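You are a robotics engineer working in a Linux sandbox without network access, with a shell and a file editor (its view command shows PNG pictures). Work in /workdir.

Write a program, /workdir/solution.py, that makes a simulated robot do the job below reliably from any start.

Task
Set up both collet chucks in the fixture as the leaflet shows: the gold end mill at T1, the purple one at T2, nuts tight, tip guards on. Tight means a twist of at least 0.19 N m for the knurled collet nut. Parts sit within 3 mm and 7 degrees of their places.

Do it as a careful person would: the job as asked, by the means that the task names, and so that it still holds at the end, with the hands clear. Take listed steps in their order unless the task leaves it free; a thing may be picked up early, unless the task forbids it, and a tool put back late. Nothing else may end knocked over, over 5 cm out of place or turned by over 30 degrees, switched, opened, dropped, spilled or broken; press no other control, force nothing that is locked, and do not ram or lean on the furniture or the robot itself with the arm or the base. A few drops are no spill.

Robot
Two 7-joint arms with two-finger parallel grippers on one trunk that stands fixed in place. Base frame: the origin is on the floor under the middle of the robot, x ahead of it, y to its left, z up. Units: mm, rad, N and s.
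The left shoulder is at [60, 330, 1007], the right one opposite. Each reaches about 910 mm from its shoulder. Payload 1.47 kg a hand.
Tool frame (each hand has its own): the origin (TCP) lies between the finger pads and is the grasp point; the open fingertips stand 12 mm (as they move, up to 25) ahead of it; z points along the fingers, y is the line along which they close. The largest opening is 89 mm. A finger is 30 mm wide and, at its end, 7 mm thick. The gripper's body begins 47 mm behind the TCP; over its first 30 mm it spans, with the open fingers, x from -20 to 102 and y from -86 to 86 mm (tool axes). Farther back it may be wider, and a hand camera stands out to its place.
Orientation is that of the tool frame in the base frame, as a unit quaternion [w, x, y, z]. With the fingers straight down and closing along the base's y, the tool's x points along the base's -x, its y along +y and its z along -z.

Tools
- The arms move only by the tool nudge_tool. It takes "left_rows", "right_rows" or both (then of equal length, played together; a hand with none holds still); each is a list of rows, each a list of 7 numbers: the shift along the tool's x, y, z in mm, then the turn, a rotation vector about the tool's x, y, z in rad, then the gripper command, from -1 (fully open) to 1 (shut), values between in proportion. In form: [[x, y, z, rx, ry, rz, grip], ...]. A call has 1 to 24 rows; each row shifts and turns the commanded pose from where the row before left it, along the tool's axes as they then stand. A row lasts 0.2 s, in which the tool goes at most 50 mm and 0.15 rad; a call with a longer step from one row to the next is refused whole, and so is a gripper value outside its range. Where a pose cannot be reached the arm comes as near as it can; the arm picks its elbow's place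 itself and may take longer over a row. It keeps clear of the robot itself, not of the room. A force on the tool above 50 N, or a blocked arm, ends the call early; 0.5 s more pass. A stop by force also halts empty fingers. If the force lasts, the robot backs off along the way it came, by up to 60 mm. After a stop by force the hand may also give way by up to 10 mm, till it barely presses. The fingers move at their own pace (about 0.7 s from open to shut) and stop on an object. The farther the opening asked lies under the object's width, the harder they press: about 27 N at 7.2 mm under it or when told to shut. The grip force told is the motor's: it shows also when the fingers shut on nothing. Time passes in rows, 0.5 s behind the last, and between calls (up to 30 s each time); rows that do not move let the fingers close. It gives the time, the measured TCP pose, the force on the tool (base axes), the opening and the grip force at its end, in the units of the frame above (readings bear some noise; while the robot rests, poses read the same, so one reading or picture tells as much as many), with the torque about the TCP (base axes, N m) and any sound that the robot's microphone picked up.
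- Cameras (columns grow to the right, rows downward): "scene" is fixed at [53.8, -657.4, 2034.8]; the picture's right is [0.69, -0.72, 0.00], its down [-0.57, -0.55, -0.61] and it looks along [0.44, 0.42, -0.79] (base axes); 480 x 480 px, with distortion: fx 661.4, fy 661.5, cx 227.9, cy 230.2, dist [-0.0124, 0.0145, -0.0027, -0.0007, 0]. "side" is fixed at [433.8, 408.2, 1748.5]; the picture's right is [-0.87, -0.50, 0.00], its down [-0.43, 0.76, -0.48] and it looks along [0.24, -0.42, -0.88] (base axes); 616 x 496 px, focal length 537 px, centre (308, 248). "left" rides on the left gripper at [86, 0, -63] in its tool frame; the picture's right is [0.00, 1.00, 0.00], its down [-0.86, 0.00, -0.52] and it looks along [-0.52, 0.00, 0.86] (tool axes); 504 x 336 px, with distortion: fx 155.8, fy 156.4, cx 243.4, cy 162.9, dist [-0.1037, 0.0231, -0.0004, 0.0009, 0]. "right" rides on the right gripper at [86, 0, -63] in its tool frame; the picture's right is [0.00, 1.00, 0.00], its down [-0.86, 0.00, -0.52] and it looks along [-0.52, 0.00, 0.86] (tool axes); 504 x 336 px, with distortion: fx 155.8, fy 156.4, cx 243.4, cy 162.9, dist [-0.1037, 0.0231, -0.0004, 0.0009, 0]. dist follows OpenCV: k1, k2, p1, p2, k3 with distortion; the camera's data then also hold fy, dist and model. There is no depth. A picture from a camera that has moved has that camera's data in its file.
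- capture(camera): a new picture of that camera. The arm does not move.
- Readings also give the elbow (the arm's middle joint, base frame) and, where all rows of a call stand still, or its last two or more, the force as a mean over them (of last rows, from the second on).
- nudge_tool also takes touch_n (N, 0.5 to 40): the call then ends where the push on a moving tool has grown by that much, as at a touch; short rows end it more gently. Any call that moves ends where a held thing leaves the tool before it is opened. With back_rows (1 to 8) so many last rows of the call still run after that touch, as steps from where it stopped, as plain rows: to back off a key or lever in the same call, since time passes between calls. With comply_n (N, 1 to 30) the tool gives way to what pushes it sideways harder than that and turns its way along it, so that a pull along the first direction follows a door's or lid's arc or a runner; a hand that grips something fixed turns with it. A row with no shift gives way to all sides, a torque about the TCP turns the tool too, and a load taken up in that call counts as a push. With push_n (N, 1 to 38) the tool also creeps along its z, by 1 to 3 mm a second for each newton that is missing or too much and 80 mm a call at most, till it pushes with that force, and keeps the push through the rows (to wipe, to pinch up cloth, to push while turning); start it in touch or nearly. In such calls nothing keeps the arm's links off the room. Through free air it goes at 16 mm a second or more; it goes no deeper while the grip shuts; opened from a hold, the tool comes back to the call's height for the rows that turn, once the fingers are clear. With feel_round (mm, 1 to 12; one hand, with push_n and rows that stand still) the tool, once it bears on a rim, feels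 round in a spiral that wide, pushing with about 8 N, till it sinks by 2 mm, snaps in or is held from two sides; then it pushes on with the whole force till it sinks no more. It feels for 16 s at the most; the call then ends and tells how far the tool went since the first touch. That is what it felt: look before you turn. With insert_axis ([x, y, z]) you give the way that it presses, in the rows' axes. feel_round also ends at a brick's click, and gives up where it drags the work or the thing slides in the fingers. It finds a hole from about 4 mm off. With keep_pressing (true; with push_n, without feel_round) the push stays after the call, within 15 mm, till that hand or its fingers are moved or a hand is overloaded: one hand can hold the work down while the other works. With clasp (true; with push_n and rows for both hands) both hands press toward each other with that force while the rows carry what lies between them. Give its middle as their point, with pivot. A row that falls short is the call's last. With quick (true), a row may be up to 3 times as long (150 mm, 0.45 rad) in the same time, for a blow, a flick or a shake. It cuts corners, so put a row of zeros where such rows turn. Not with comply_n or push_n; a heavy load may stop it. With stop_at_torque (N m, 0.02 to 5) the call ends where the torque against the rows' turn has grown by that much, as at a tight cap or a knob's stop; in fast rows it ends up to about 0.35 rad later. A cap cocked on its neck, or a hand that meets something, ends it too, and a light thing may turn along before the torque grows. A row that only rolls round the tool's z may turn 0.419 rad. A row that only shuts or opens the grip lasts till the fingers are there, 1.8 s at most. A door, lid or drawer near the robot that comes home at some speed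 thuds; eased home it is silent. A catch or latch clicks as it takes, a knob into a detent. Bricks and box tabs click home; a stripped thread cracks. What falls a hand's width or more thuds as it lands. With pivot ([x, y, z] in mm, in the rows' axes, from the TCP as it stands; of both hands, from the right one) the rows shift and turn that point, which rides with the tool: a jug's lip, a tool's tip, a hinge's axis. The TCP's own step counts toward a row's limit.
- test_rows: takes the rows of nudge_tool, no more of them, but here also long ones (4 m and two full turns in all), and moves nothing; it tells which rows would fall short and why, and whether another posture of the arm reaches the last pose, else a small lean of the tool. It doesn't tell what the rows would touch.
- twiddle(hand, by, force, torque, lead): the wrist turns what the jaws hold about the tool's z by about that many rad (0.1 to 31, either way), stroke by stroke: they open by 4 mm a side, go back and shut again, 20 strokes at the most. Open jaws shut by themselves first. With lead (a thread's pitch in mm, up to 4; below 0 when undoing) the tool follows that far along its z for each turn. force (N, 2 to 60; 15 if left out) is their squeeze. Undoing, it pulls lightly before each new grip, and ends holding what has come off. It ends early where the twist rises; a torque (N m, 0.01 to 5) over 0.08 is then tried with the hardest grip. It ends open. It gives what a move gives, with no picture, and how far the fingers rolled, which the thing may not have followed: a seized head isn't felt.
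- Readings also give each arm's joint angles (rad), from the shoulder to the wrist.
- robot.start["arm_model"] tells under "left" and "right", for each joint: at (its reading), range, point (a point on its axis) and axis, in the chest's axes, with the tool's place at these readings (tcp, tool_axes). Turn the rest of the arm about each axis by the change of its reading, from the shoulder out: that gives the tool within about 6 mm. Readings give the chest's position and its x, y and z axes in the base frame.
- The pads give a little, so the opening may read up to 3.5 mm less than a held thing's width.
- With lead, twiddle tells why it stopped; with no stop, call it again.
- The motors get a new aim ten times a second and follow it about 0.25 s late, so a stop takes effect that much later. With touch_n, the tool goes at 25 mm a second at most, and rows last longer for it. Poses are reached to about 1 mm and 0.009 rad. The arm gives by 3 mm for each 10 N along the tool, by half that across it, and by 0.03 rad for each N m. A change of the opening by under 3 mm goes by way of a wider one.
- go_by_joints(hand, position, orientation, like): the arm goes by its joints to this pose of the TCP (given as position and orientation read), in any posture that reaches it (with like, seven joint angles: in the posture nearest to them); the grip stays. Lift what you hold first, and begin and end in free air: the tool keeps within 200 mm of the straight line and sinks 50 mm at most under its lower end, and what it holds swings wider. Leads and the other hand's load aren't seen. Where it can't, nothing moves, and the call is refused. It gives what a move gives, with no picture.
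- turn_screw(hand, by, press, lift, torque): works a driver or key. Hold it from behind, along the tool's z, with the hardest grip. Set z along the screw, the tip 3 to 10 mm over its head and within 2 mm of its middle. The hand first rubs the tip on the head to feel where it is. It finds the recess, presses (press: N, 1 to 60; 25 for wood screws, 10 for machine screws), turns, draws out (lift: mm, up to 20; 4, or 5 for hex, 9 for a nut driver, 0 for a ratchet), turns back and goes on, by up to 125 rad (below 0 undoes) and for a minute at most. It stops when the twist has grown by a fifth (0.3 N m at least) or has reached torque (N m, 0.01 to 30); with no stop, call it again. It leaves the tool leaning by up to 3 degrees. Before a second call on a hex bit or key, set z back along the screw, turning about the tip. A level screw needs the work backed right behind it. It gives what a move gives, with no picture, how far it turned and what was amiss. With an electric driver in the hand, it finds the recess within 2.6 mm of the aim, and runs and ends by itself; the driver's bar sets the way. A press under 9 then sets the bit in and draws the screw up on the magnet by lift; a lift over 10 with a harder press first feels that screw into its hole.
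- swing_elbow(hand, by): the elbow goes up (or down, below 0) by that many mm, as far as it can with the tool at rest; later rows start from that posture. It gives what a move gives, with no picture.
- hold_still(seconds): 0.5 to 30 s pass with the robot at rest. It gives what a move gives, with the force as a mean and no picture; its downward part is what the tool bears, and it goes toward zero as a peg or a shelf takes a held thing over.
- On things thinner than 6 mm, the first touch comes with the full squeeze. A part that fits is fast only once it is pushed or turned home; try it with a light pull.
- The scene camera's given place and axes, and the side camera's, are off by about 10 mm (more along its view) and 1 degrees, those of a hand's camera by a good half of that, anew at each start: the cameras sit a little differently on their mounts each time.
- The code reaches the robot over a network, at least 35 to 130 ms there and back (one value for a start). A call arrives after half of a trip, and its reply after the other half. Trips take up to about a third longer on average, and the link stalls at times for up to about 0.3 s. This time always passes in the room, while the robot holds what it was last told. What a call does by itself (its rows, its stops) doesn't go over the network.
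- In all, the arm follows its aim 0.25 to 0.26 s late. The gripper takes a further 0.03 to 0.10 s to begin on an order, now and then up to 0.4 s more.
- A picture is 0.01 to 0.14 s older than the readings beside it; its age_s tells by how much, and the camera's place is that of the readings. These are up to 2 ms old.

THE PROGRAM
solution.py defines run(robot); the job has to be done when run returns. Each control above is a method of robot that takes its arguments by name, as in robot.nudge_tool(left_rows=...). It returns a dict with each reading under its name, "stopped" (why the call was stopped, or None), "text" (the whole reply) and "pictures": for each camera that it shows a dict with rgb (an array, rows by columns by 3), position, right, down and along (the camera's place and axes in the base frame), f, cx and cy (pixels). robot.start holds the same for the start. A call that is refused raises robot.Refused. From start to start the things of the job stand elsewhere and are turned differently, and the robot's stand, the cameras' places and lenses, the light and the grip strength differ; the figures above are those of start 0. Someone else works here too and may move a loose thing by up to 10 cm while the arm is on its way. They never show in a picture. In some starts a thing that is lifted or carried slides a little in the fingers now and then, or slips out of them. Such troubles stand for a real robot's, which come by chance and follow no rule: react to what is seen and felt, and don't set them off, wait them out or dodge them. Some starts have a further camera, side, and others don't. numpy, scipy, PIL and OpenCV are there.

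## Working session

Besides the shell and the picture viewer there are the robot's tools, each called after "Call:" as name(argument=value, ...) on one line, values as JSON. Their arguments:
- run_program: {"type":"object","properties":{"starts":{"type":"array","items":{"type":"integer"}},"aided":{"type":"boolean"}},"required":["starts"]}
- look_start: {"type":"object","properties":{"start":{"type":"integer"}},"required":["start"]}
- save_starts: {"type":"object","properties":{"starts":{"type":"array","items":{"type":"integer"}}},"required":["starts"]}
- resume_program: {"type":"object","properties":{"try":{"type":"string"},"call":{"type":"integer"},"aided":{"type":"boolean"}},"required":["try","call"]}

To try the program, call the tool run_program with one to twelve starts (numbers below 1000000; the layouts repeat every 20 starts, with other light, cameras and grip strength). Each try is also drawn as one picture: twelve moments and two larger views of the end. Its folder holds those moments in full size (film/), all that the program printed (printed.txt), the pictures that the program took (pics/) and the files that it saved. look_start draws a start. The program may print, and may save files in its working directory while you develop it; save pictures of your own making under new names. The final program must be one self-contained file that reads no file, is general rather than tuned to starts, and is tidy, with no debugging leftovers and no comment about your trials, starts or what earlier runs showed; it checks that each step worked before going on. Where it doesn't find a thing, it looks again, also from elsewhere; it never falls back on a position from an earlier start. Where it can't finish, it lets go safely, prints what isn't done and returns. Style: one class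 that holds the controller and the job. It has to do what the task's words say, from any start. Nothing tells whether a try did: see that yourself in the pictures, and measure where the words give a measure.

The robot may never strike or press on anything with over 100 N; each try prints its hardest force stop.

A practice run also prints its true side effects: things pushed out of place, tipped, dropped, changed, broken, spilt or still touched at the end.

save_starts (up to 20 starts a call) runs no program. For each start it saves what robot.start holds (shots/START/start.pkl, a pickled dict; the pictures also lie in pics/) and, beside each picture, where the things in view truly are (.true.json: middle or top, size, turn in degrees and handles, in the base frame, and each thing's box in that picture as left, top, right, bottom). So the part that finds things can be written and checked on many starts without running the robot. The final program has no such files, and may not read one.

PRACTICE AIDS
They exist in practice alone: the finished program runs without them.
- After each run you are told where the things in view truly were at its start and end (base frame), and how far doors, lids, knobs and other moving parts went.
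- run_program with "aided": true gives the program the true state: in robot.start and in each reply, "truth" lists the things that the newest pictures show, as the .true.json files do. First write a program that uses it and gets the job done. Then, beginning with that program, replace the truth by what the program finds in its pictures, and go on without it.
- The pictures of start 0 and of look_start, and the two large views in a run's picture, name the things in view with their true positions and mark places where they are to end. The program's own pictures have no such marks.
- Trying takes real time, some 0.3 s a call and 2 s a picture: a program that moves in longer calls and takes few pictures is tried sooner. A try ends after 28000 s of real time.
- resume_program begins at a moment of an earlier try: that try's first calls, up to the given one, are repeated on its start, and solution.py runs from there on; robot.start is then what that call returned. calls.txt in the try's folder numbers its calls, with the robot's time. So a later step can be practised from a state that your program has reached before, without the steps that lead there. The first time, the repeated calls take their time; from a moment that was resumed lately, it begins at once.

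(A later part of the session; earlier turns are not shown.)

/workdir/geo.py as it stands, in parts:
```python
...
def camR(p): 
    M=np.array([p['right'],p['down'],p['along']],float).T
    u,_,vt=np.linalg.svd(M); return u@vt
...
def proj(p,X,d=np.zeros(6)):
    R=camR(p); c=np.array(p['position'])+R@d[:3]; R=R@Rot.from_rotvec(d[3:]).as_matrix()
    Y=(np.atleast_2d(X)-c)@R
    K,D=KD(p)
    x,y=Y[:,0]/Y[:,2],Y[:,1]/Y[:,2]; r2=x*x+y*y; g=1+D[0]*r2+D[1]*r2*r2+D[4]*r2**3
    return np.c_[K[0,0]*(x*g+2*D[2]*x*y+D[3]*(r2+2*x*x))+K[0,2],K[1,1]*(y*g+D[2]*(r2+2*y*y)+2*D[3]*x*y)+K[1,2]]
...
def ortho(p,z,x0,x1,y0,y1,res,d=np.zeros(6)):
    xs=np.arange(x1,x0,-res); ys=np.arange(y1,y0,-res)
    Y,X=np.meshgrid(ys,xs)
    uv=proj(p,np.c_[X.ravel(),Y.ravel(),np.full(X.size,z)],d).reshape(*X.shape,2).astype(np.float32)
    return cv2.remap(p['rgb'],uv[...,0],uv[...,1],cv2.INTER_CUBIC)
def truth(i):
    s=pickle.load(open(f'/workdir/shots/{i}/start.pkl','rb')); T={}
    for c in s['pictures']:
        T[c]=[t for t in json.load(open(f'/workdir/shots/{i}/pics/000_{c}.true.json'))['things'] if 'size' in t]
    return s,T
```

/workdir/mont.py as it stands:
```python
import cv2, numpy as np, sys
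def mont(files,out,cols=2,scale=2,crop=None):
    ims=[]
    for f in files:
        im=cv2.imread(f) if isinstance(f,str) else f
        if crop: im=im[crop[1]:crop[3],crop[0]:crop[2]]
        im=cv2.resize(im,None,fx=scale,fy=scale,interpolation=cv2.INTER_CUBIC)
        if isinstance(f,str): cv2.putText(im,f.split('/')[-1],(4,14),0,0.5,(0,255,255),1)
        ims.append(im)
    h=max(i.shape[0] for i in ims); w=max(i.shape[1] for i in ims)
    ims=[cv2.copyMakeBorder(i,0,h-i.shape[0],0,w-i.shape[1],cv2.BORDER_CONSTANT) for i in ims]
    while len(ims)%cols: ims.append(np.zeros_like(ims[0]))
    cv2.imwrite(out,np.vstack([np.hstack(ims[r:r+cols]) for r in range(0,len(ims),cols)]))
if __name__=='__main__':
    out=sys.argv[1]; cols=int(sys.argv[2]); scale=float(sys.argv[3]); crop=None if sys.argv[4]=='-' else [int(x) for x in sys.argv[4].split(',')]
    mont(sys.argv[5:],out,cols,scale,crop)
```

View /workdir/v/a.png

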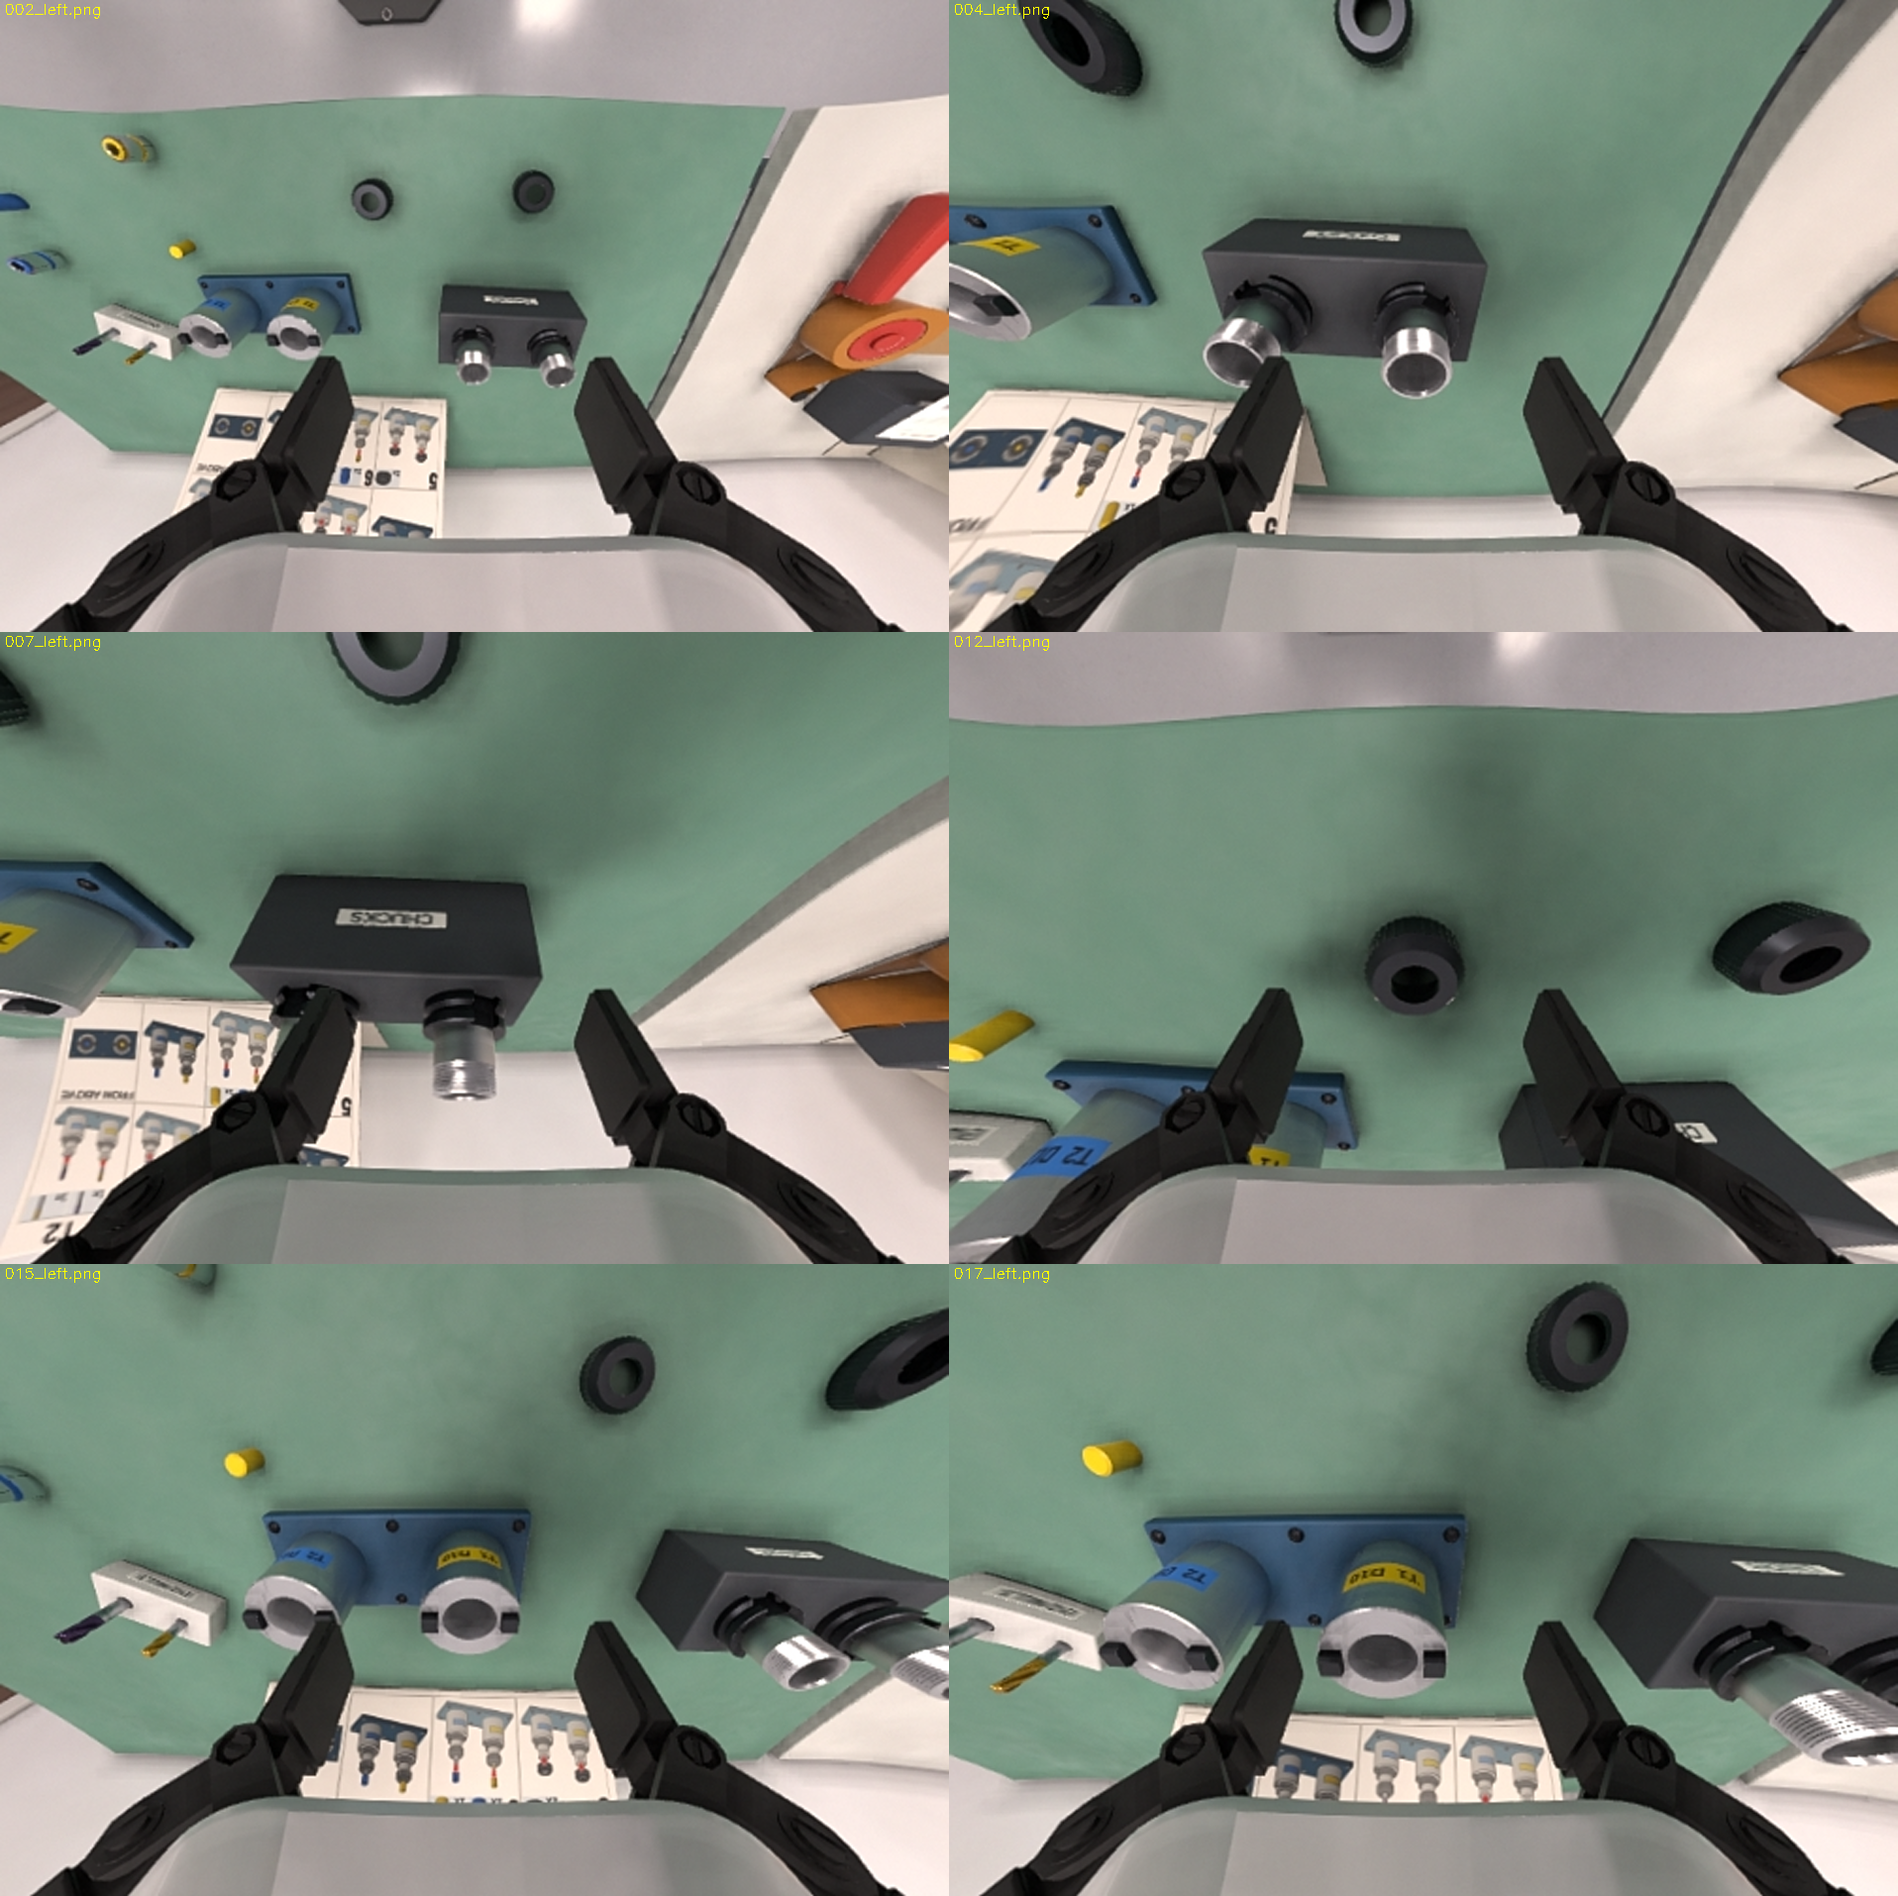

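```bash
cd /workdir; python3 -c "
from geo import *
from scipy.optimize import least_squares
from mont import mont
ims=[]
for i in range(20):
    s,T=truth(i); p=s['pictures']['scene']
    th=[t for t in T['scene'] if 'box' in t and ('ringed' in t['name'] or 'guard' in t['name'] or 'nut' in t['name'] or 'coated' in t['name'])]
    X=np.array([t['centre'] for t in th]); uv=np.array([[(t['box'][0]+t['box'][2])/2,(t['box'][1]+t['box'][3])/2] for t in th])
    r=least_squares(lambda d: np.r_[(proj(p,X,d)-uv).ravel(),d[:3]/10,d[3:]/0.017],np.zeros(6),loss='soft_l1')
    im=ortho(p,815,480,880,-460,380,2.2,r.x)[...,::-1].copy()
    for sy in (330,-330): cv2.circle(im,(int((380-sy)/2.2),int((880-60)/2.2)),int(705/2.2),(0,0,255),1)
    cv2.putText(im,str(i),(4,14),0,0.5,(0,255,255),1)
    ims.append(im)
mont(ims,'v/a1.png',4,1)
"
```

```text
(no output)
```

View /workdir/v/a1.png

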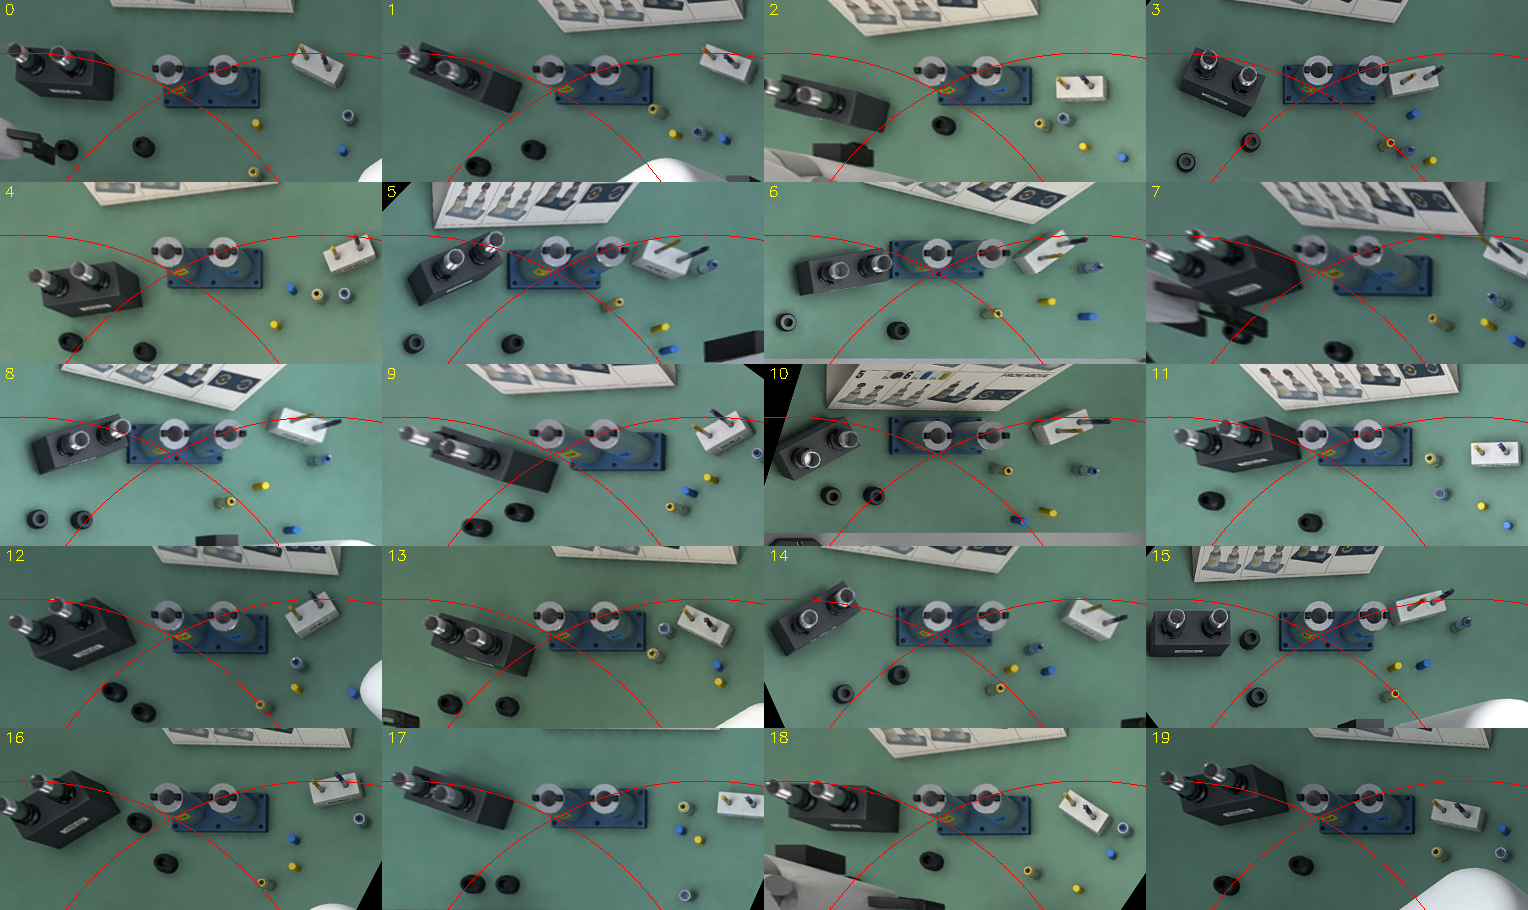

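```bash
cd /workdir
cat > dev.py <<'EOF'
import numpy as np, pickle
from scipy.spatial.transform import Rotation as Rot
np.set_printoptions(precision=2,suppress=True,linewidth=200)
def qR(q): return Rot.from_quat([q[1],q[2],q[3],q[0]]).as_matrix()
def ori(a,t):
    a,t=np.radians(a),np.radians(t)
    z=np.array([np.sin(t)*np.cos(a),np.sin(t)*np.sin(a),-np.cos(t)]); x=np.array([np.cos(t)*np.cos(a),np.cos(t)*np.sin(a),np.sin(t)])
    return np.c_[x,np.cross(z,x),z]
class J:
    def __init__(s,robot):
        s.r=robot; s.last=robot.start; s.grip={'left':-1,'right':-1}; s.log=[]
    def pose(s,h): return np.array(s.last[h+'_position']), qR(s.last[h+'_orientation'])
    def rows(s,h,rows,**kw):
        rows=[[float(x) for x in r] for r in rows]
        for k in range(0,len(rows),24):
            s.last=s.r.nudge_tool(**{h+'_rows':rows[k:k+24]},**kw)
            if s.last['stopped']: break
        return s.last
    def unwind(s,h):
        q=s.last[h+'_joint angles'][6]; m=s.r.start['arm_model'][h]
        sg=np.dot(m['axis'][6],m['tool_axes'][2]); n=int(abs(q)/0.4)+1
        s.rows(h,[[0,0,0,0,0,-q*np.sign(sg)/n,-1]]*n)
    def move(s,h,p,R,step=40,still=0,quiet=False,**kw):
        p0,R0=s.pose(h); p=np.array(p,float)
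        rv=Rot.from_matrix(R0.T@R).as_rotvec()
        n=int(max(1,np.ceil(np.linalg.norm(p-p0)/step),np.ceil(np.linalg.norm(rv)/0.14)))
        rows=[];Rc=R0
        for i in range(n):
            rows.append([*(Rc.T@(p-p0)/n),*(rv/n),s.grip[h]])
            Rc=Rc@Rot.from_rotvec(rv/n).as_matrix()
        rows+=[[0]*6+[s.grip[h]]]*still
        s.rows(h,rows,**kw)
        p1,R1=s.pose(h)
        if not quiet: print(h,'to',p,'err',np.round(p1-p,1),np.round(Rot.from_matrix(R1@R.T).as_rotvec()*1000,0),s.last['stopped'],s.last['t'],np.array(s.last[h+'_joint angles']),'F',s.last[h+'_wrist_force'],s.last[h+'_finger_gap'])
    def shot(s,h,tag=''):
        o=s.r.capture(camera=h)
        s.log.append((tag,h,o['pictures'][h],{k:v for k,v in s.last.items() if k!='pictures'},o.get('truth')))
    def save(s): pickle.dump(s.log,open('log.pkl','wb'))
EOF
cat > solution.py <<'EOF'
import sys; sys.path.insert(0,'/workdir')
from dev import *
def run(robot):
    j=J(robot)
    for h in ('left','right'): j.unwind(h)
    h='left'
    j.move(h,[660,100,950],ori(-20,25))
    for k in range(3):
        j.rows(h,[[0,0,0,0,0,0,-1]]); print('zero',j.pose(h)[0],j.last[h+'_orientation'])
    for d in (0.2,0.2,0.2,0.2,0.5,0.5,0.5,-0.2,-0.2,-0.2,-0.5,-0.5,-0.5,1,1,-1,-1,3,-3):
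        p0,R0=j.pose(h); j.rows(h,[[0,d,0,0,0,0,-1]]); print('y',d,R0.T@(j.pose(h)[0]-p0),j.last[h+'_orientation'])
    for d in (0.2,0.2,0.2,0.5,0.5,0.5,-0.2,-0.2,-0.2,-0.5,-0.5,-0.5,1,1,-1,-1,3,-3):
        p0,R0=j.pose(h); j.rows(h,[[d,0,0,0,0,0,-1]]); print('x',d,R0.T@(j.pose(h)[0]-p0),j.last[h+'_orientation'])
    for k in range(4): j.move(h,[680,50,900],ori(-20,25))
    j.last=robot.hold_still(seconds=2); print(j.last['text'])
    for p,a,t in [([700,-20,900],-26,25),([690,-60,880],-30,35),([670,0,870],-70,25),([690,-30,880],20,30),([620,-20,900],-26,0),([660,-60,860],-30,50),([727,5,850],-26,25),([727,-115,850],-34,35)]:
        j.move(h,p,ori(a,t),still=2); j.shot(h,'cal')
    j.move(h,[600,250,950],ori(0,20))
    j.shot(h,'ov')
    j.move(h,[500,400,1000],ori(0,10))
    h='right'
    for p,a,t in [([700,-90,900],20,25),([690,-50,880],25,35),([670,-110,870],70,25),([690,-80,880],-20,30),([620,-90,900],20,0),([660,-50,860],25,50),([727,5,850],26,25),([727,-115,850],18,20),([600,-280,950],0,20)]:
        j.move(h,p,ori(a,t),still=2); j.shot(h,'cal')
    j.save()
EOF
```

```text
(no output)
```

Call:
run_program(starts=[0])

```text
start 0: the program ran to its end; ended at 85 s after 85 calls; force stops 0; side effects: none; picture: runs/004_start0/film.png
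truly, at the start (base frame, mm): collet chuck middle [738.0, 304.0, 807.0], turned -31.0 degrees; yellow ringed collet middle [518.0, -161.0, 758.0], turned 101.0 degrees; gold coated end mill middle [781.0, -280.0, 779.0], turned 64.0 degrees; yellow tip guard middle [635.0, -163.0, 752.0], turned 75.0 degrees; collet chuck middle [732.0, 214.0, 807.0], turned 11.0 degrees; blue ringed collet middle [649.0, -376.0, 758.0], turned 120.0 degrees; purple coated end mill middle [756.0, -331.0, 782.0], turned 104.0 degrees; blue tip guard middle [576.0, -360.0, 752.0], turned 78.0 degrees; knurled collet nut middle [583.0, 102.0, 751.0], turned 82.0 degrees; knurled collet nut middle [575.0, 280.0, 751.0], turned 75.0 degrees; chuck stand middle [735.0, 259.0, 777.0], turned -93.0 degrees
truly, at the end (base frame, mm): collet chuck middle [738.0, 304.0, 807.0], turned -31.0 degrees; yellow ringed collet middle [518.0, -161.0, 758.0], turned 101.0 degrees; gold coated end mill middle [781.0, -280.0, 779.0], turned 64.0 degrees; yellow tip guard middle [635.0, -163.0, 752.0], turned 75.0 degrees; collet chuck middle [732.0, 214.0, 807.0], turned 11.0 degrees; blue ringed collet middle [649.0, -376.0, 758.0], turned 120.0 degrees; purple coated end mill middle [756.0, -331.0, 782.0], turned 104.0 degrees; blue tip guard middle [576.0, -360.0, 752.0], turned 78.0 degrees; knurled collet nut middle [583.0, 102.0, 751.0], turned 82.0 degrees; knurled collet nut middle [575.0, 280.0, 751.0], turned 75.0 degrees; end mill stand middle [769.0, -305.0, 755.0], turned -116.0 degrees; chuck stand middle [735.0, 259.0, 777.0], turned -93.0 degrees
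ft to [690. -60. 880.] err [ 0.8 -1.1 -0.5] [-4.  2. -2.] None 44.3 [ 0.67  0.69 -0.13  1.58  0.17  0.27 -0.07] F [0.7, 0.1, -0.7] 88.7
left to [670.   0. 870.] err [ 1.6 -0.2  0.1] [-2.  0.  2.] None 46.5 [ 0.18  0.69  0.32  1.51  0.19  0.68 -0.95] F [-0.9, -0.5, 0.0] 88.7
left to [690. -30. 880.] err [-0.4  1.   1.2] [ 5. -1. -0.] None 49.9 [ 1.03  0.87 -0.62  1.31  0.02  0.77  1.  ] F [-1.2, 0.6, 0.7] 88.7
left to [620. -20. 900.] err [-0.3 -0.3  0.1] [-1.  2.  2.] None 52.3 [ 0.69  0.75 -0.22  1.17  0.16  1.24  0.03] F [0.5, 0.3, 0.0] 88.7
left to [660. -60. 860.] err [-0.3  0.5  0.5] [-2.  1. -2.] None 54.7 [ 0.65  0.67 -0.04  1.88  0.18 -0.29 -0.1 ] F [0.8, 0.1, -0.3] 88.7
left to [727.   5. 850.] err [ 0.8 -1.5 -0.1] [ 4. -1. -2.] None 56.5 [ 0.58  0.8  -0.16  1.39  0.19  0.53 -0.11] F [0.5, 0.2, 0.1] 88.7
left to [ 727. -115.  850.] err [ 0.2 -0.8 -0.5] [-4.  0. -1.] None 58.1 [ 0.66  0.96 -0.1   1.19  0.17  0.38 -0.1 ] F [0.3, 0.1, 0.0] 88.7
left to [600. 250. 950.] err [-1.4  0.3  1.4] [ 3. -1.  5.] None 61.8 [ 0.62  0.06 -0.46  2.15 -0.06  0.6   0.21] F [0.0, 0.4, 1.4] 88.7
left to [ 500.  400. 1000.] err [0.3 0.5 2.5] [-2. -8. -2.] None 63.5 [ 0.54 -0.29 -0.65  2.23 -0.19  0.98 -0.02] F [0.2, 0.2, 0.2] 88.7
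right to [700. -90. 900.] err [-0.6  0.7  5. ] [ 0. -4. -3.] None 67.7 [ 0.18  0.52  0.21  1.7  -0.2   0.5   0.15] F [-0.2, -0.2, 0.2] 88.7
right to [690. -50. 880.] err [-0.2 -1.3 -2.1] [2. 4. 2.] None 69.1 [ 0.23  0.54  0.18  1.84 -0.27  0.16  0.17] F [-0.7, -0.5, 0.2] 88.7
right to [ 670. -110.  870.] err [ 1.3 -0.1 -0.9] [-2. -5. -1.] None 71.3 [-0.39  0.71  0.8   1.69 -0.19  0.67 -0.88] F [0.2, 0.6, -0.1] 88.7
right to [690. -80. 880.] err [-0.4  0.8  0.7] [ 1. -2.  2.] None 74.7 [ 0.58  0.57 -0.16  1.65 -0.52  0.61  1.2 ] F [-0.3, 0.5, 0.1] 88.7
right to [620. -90. 900.] err [-0.4  0.4 -0.4] [4. 1. 1.] None 77.1 [ 0.23  0.54  0.22  1.52 -0.12  1.1   0.13] F [-0.8, -0.3, -0.8] 88.7
right to [660. -50. 860.] err [ 0.6 -2.1  0.3] [-0.  3.  2.] None 79.5 [ 0.56  0.56 -0.2   2.1  -0.28 -0.4   0.3 ] F [0.3, -0.9, 0.9] 88.7
right to [727.   5. 850.] err [ 0.4  0.3 -0.6] [-2. -0. -8.] None 81.3 [ 0.32  0.82  0.2   1.36 -0.26  0.55  0.17] F [-0.1, 0.1, -1.2] 88.7
right to [ 727. -115.  850.] err [ 0.3 -1.9 -1.8] [-1.  1.  6.] None 83.1 [ 0.15  0.69  0.19  1.54 -0.2   0.58  0.11] F [-0.3, -0.1, -0.2] 88.7
right to [ 600. -280.  950.] err [-1.4  1.7  2. ] [ 4. -3.  1.] None 85.3 [-0.02  0.04  0.12  2.17 -0.06  0.59  0.15] F [0.6, -0.3, 0.5] 88.7
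```

```bash
cd /workdir; head -70 runs/004_start0/printed.txt | cut -c1-170; P=runs/004_start0/pics; python3 mont.py v/a.png 3 1.25 - $(ls $P/*_left.png | tail -9)
```

```text
left to [660. 100. 950.] err [-1.5  0.3  1.4] [2. 0. 4.] None 5.8 [ 0.63  0.33 -0.28  1.84  0.14  0.55 -0.07] F [-0.3, -0.6, -0.5] 88.7
zero [658.4 100.3 950.8] [0.036, 0.962, -0.168, 0.214]
zero [658.4 100.3 950.9] [0.036, 0.962, -0.168, 0.214]
zero [658.4 100.3 950.8] [0.036, 0.962, -0.168, 0.214]
y 0.2 [0. 0. 0.] [0.036, 0.962, -0.168, 0.214]
y 0.2 [0. 0. 0.] [0.036, 0.962, -0.168, 0.214]
y 0.2 [0.75 0.68 0.24] [0.036, 0.962, -0.168, 0.214]
y 0.2 [-0.04  0.    0.09] [0.036, 0.962, -0.168, 0.214]
y 0.5 [-0.57 -0.15  0.84] [0.036, 0.962, -0.168, 0.214]
y 0.5 [0.86 0.7  0.51] [0.036, 0.962, -0.168, 0.214]
y 0.5 [ 0.42 -0.32 -0.91] [0.036, 0.962, -0.168, 0.214]
y -0.2 [ 0.09 -0.03  0.04] [0.036, 0.962, -0.168, 0.214]
y -0.2 [-0.04  0.    0.09] [0.036, 0.962, -0.168, 0.214]
y -0.2 [-0.79  0.01  0.95] [0.036, 0.962, -0.168, 0.214]
y -0.5 [ 0.04 -0.   -0.09] [0.036, 0.962, -0.168, 0.214]
y -0.5 [0. 0. 0.] [0.036, 0.962, -0.168, 0.214]
y -0.5 [ 0.77 -0.68  0.03] [0.036, 0.962, -0.168, 0.214]
y 1 [-0.44  1.02 -0.21] [0.035, 0.962, -0.168, 0.214]
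y 1 [0.5  1.38 0.34] [0.036, 0.962, -0.168, 0.214]
y -1 [-0.59 -1.38 -0.16] [0.036, 0.962, -0.168, 0.214]
y -1 [ 0.42 -0.9   0.09] [0.036, 0.962, -0.168, 0.214]
y 3 [-0.86  1.92 -0.3 ] [0.036, 0.962, -0.168, 0.214]
y -3 [ 0.94 -2.89 -1.21] [0.036, 0.962, -0.168, 0.214]
x 0.2 [0.03 0.09 0.01] [0.036, 0.962, -0.168, 0.214]
x 0.2 [0. 0. 0.] [0.036, 0.962, -0.168, 0.214]
x 0.2 [0.72 0.48 0.89] [0.036, 0.962, -0.168, 0.214]
x 0.5 [-0.16 -0.06  0.04] [0.036, 0.962, -0.168, 0.214]
x 0.5 [ 1.87 -0.54 -0.45] [0.036, 0.962, -0.168, 0.214]
x 0.5 [-0.26  0.07  0.1 ] [0.036, 0.962, -0.168, 0.214]
x -0.2 [ 0.04 -0.   -0.09] [0.036, 0.962, -0.168, 0.214]
x -0.2 [-0.57  0.26  0.94] [0.036, 0.962, -0.168, 0.214]
x -0.2 [ 0.08 -0.   -0.18] [0.036, 0.962, -0.168, 0.214]
x -0.5 [-0.84  0.59  0.05] [0.036, 0.962, -0.168, 0.214]
x -0.5 [-0.22 -0.21 -0.21] [0.036, 0.962, -0.168, 0.214]
x -0.5 [-1.03 -0.32 -0.59] [0.036, 0.962, -0.168, 0.214]
x 1 [1.09 0.58 0.17] [0.036, 0.962, -0.168, 0.214]
x 1 [0.92 0.58 0.54] [0.036, 0.962, -0.168, 0.214]
x -1 [-1.03 -0.67 -0.37] [0.036, 0.962, -0.168, 0.214]
x -1 [-1.46 -0.67  0.54] [0.036, 0.962, -0.168, 0.214]
x 3 [ 3.52  0.21 -0.56] [0.036, 0.962, -0.168, 0.214]
x -3 [-3.41  0.39 -0.16] [0.036, 0.962, -0.168, 0.214]
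left to [680.  50. 900.] err [ 1.1 -1.1 -0.6] [-4.  1. -2.] None 36.6 [ 0.64  0.52 -0.24  1.71  0.16  0.49 -0.02] F [0.4, -0.7, 1.0] 88.7
left to [680.  50. 900.] err [-0.8  0.7  0.5] [-5. -1. -2.] None 37.4 [ 0.64  0.52 -0.24  1.72  0.16  0.48 -0.02] F [-0.2, -0.2, 0.1] 88.7
left to [680.  50. 900.] err [ 0.4 -0.3 -0.3] [ 6. -1. -2.] None 38.3 [ 0.65  0.52 -0.25  1.71  0.15  0.49 -0.01] F [0.7, -0.2, 0.0] 88.7
left to [680.  50. 900.] err [-0.6  0.4 -0.1] [2. 5. 8.] None 39.0 [ 0.65  0.52 -0.25  1.71  0.15  0.5  -0.01] F [0.1, 0.1, -0.1] 88.7
t: 41.6
left_position: [679.4, 50.3, 899.9]
left_orientation: [0.037, 0.963, -0.167, 0.211]
left_wrist_force: [-0.1, -0.5, 0.7]
left_mean force: [-0.06, -0.16, -0.04]
left_moment: [0.0, 0.01, 0.02]
left_finger_gap: 88.7
left_grasp_force: 0.0
left_joint angles: [0.646, 0.52, -0.246, 1.71, 0.155, 0.497, -0.005]
left_elbow: [220.9, 224.7, 1235.1]
right_position: [350.6, -605.9, 1033.1]
right_orientation: [0.001, 0.93, -0.367, -0.001]
right_wrist_force: [-0.5, 0.1, -0.2]
right_mean force: [0.07, -0.01, -0.04]
right_moment: [-0.02, 0.01, 0.0]
right_finger_gap: 88.7
right_grasp_force: 0.0
right_joint angles: [-0.443, -0.274, -0.278, 2.124, -0.08, 1.285, 0.065]
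right_elbow: [26.2, -332.2, 1302.2]
chest position: [-0.1, 0.1, 1007.1]
chest axes: [[1.0, 0.0, 0.0], [0.0, 1.0, 0.0], [0.0, 0.0, 1.0]]
left to [700. -20. 900.] err [-1.6  0.9  0.9] [ 1. -4. -0.] None 42.9 [ 0.65  0.67 -0.19  1.46  0.15  0.58 -0.03] F [-0.8, -0.1, -0.3] 88.7
left to [690. -60. 880.] err [ 0.8 -1.1 -0.5] [-4.  2. -2.] None 44.3 [ 0.67  0.69 -0.13  1.58  0.17  0.27 -0.07] F [0.7, 0.1, -0.7] 88.7
left to [670.   0. 870.] err [ 1.6 -0.2  0.1] [-2.  0.  2.] None 46.5 [ 0.18  0.69  0.32  1.51  0.19  0.68 -0.95] F [-0.9, -0.5, 0.0] 88.7
left to [690. -30. 880.] err [-0.4  1.   1.2] [ 5. -1. -0.] None 49.9 [ 1.03  0.87 -0.62  1.31  0.02  0.77  1.  ] F [-1.2, 0.6, 0.7] 88.7
```

View /workdir/v/a.png

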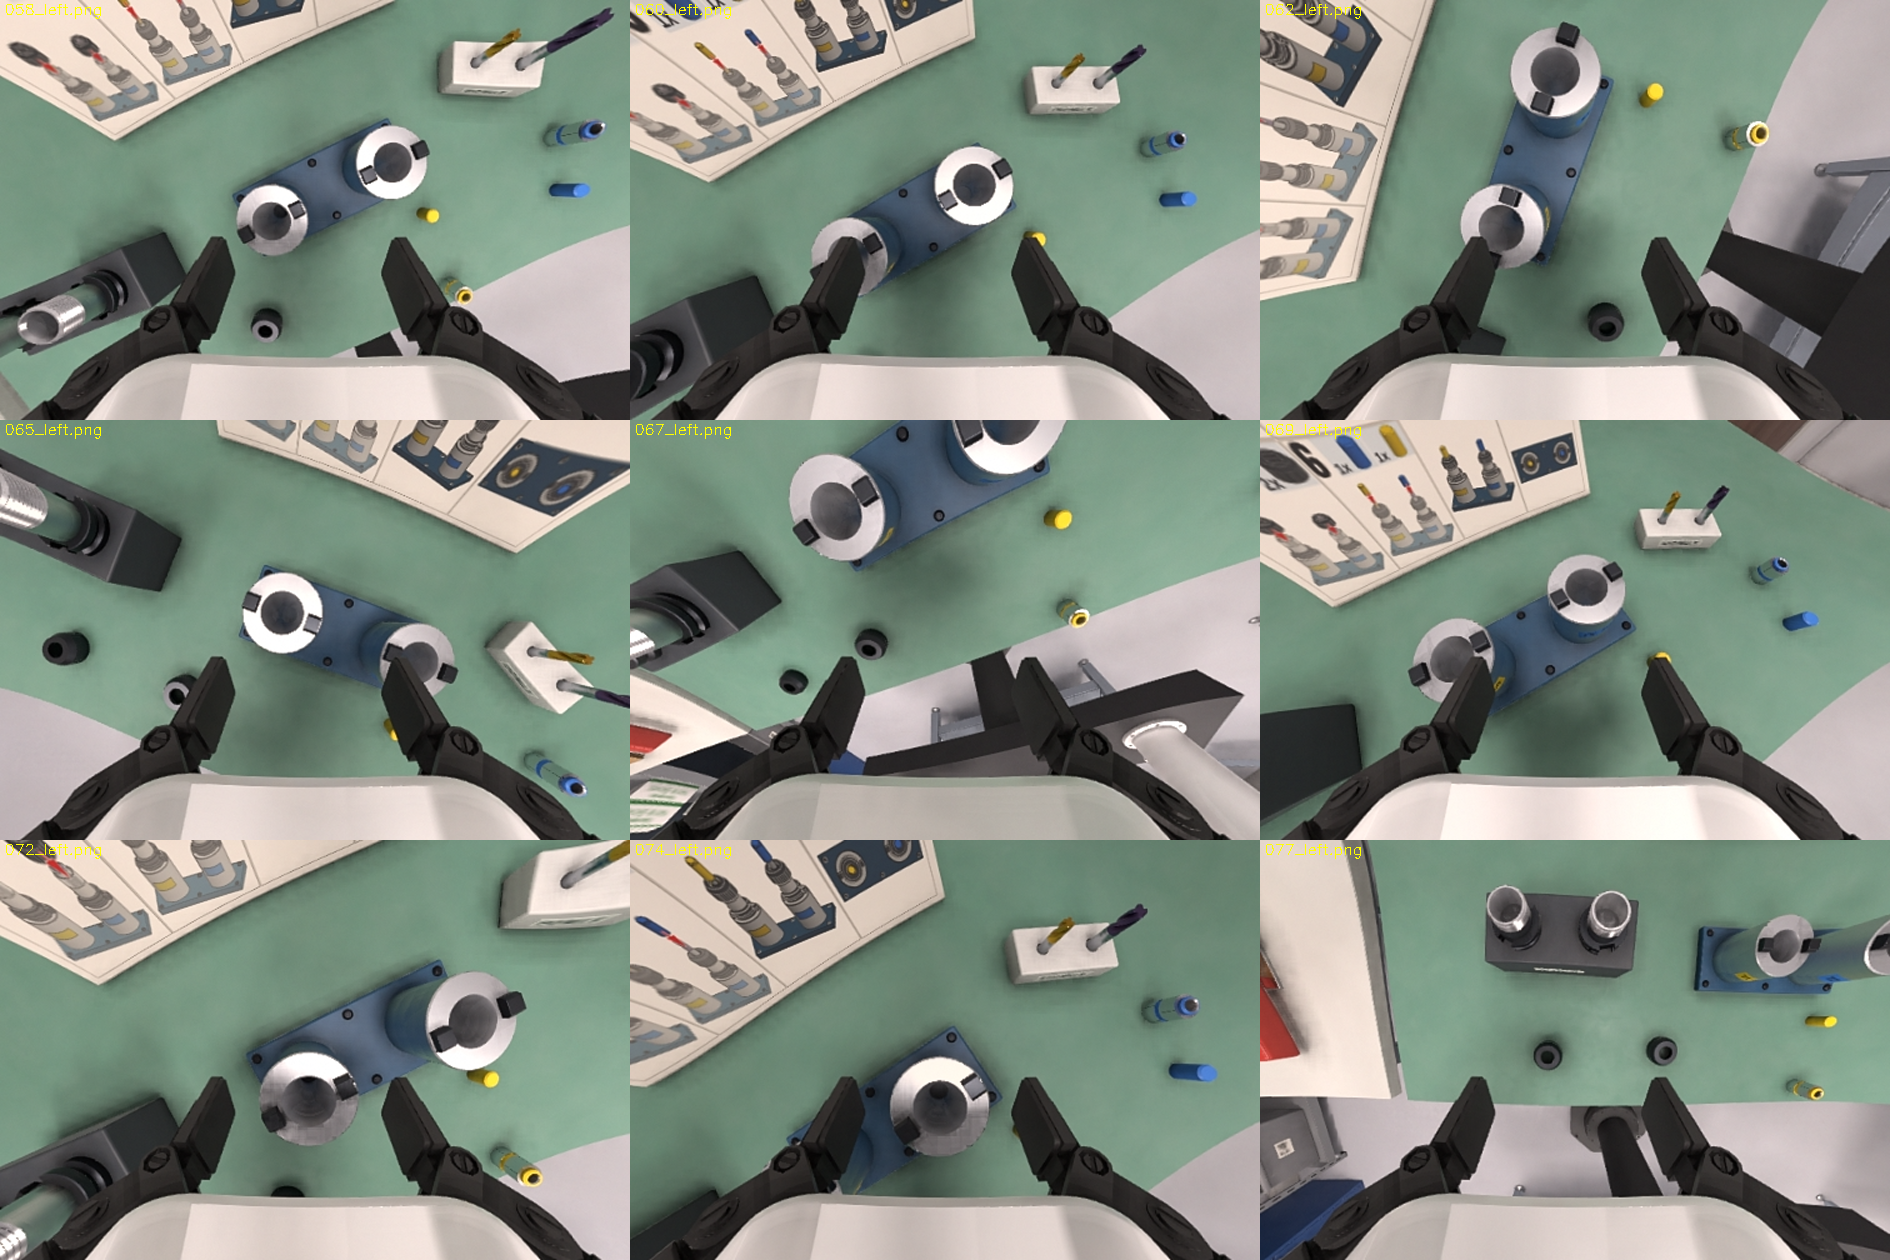

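```bash
cd /workdir; cat > t1.py <<'EOF'
from geo import *; from dev import qR
np.set_printoptions(precision=2,suppress=True,linewidth=200)
L=pickle.load(open('runs/004_start0/log.pkl','rb'))
am=pickle.load(open('shots/0/start.pkl','rb'))['arm_model']
def fk(h,q):
    m=am[h]; R=np.eye(3); t=np.zeros(3)
    for a,p,ax,qq in zip(m['at'],m['point'],m['axis'],q):
        ax=np.array(ax)/np.linalg.norm(ax); r=Rot.from_rotvec(ax*(qq-a)).as_matrix(); p=np.array(p)
        t=t+R@(p-r@p); R=R@r
    return R@m['tcp']+t+[0,0,1007],R@np.array(m['tool_axes']).T
R0=None
for tag,h,p,s,_ in L:
    P=np.array(s[h+'_position']); R=qR(s[h+'_orientation'])
    Rc=R.T@camR(p)
    if R0 is None: R0=Rc
    f,Rf=fk(h,s[h+'_joint angles'])
    print(h,R.T@(p['position']-P),Rot.from_matrix(R0.T@Rc).as_rotvec()*1000,'fk',f-P,Rot.from_matrix(Rf@R.T).as_rotvec()*1000,p['age_s'])
print(R0)
EOF
python3 t1.py
```

```text
left [ 86.25  -0.72 -63.06] [0. 0. 0.] fk [0.43 0.23 1.12] [-0.81 -2.06  1.32] 0.032
left [ 86.23  -0.37 -63.03] [-1.26  0.45 -0.71] fk [ 0.06  0.38 -0.68] [0.69 1.91 2.64] 0.036
left [ 86.11  -0.38 -63.33] [-1.1   2.91  1.9 ] fk [ 0.12 -0.71  0.71] [-0.43 -0.41 -2.99] 0.026
left [ 86.34  -0.3  -63.05] [ 1.8  -0.96  1.1 ] fk [0.37 0.28 0.93] [ 0.57 -1.41  0.55] 0.045
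left [ 86.19  -0.69 -62.83] [-0.35 -0.78 -0.06] fk [-0.39 -0.05  0.21] [ 0.54  0.29 -2.06] 0.025
left [ 86.08  -0.34 -63.24] [-0.12  0.28  1.23] fk [-0.25 -0.15  0.19] [ 1.06 -0.02 -0.56] 0.048
left [ 85.81  -0.36 -63.18] [ 0.88  0.25 -0.45] fk [-0.01 -0.87  0.91] [-1.57 -2.66 -0.63] 0.051
left [ 85.87  -0.58 -62.97] [-1.21 -0.7  -1.74] fk [-0.46 -0.57  0.19] [ 1.32 -0.3   0.62] 0.044
left [ 86.35  -0.51 -62.82] [0.38 0.1  0.45] fk [0.21 0.08 0.31] [-0.07 -0.68 -1.72] 0.045
right [ 85.97   0.7  -63.09] [ 0.77 -2.45 -0.33] fk [ 0.06 -0.44 -0.22] [ 1.86  1.49 -0.72] 0.049
right [ 86.36   0.55 -63.56] [ 0.09 -1.57  0.88] fk [ 0.54 -0.56  0.23] [-0.18  0.6  -0.31] 0.043
right [ 85.97   0.39 -63.73] [ 3.65 -0.83 -1.07] fk [-0.26  0.11 -0.49] [0.5  2.24 1.74] 0.034
right [ 86.71   0.56 -63.34] [ 0.61 -0.61  1.  ] fk [ 0.06 -0.18  0.22] [ 0.99 -1.12 -0.51] 0.043
right [ 86.13   0.7  -63.64] [ 0.92 -1.82 -0.81] fk [-0.63  0.45 -0.66] [1.47 2.33 1.44] 0.033
right [ 86.43   0.48 -63.34] [ 0.56 -0.46  2.05] fk [0.49 0.01 0.51] [-0.02  0.26 -0.57] 0.023
right [ 86.28   0.54 -63.62] [ 1.84  0.05 -0.5 ] fk [ 0.3  -0.39 -0.07] [-0.95 -1.11  0.6 ] 0.049
right [ 86.21   0.64 -63.29] [ 0.08 -0.95 -1.49] fk [-0.54  0.29 -0.63] [0.07 2.44 2.61] 0.041
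right [ 86.43   0.09 -63.41] [-1.1   0.   -1.91] fk [-0.34  0.49 -0.09] [0.25 2.58 2.37] 0.032
[[-0.   -0.86 -0.52]
 [ 1.   -0.   -0.  ]
 [ 0.   -0.52  0.86]]
```

```bash
cd /workdir; cat > t2.py <<'EOF'
from geo import *; from mont import mont
L=pickle.load(open('runs/004_start0/log.pkl','rb'))
ims=[]
for k,y in ((6,5),(7,-115),(4,5),(15,5),(16,-115),(13,-115)):
    p=L[k][2]
    ims.append(ortho(p,815,727-50,727+50,y-50,y+50,0.2)[...,::-1].copy())
mont(ims,'v/a.png',3,1)
EOF
python3 t2.py
```

```text
(no output)
```

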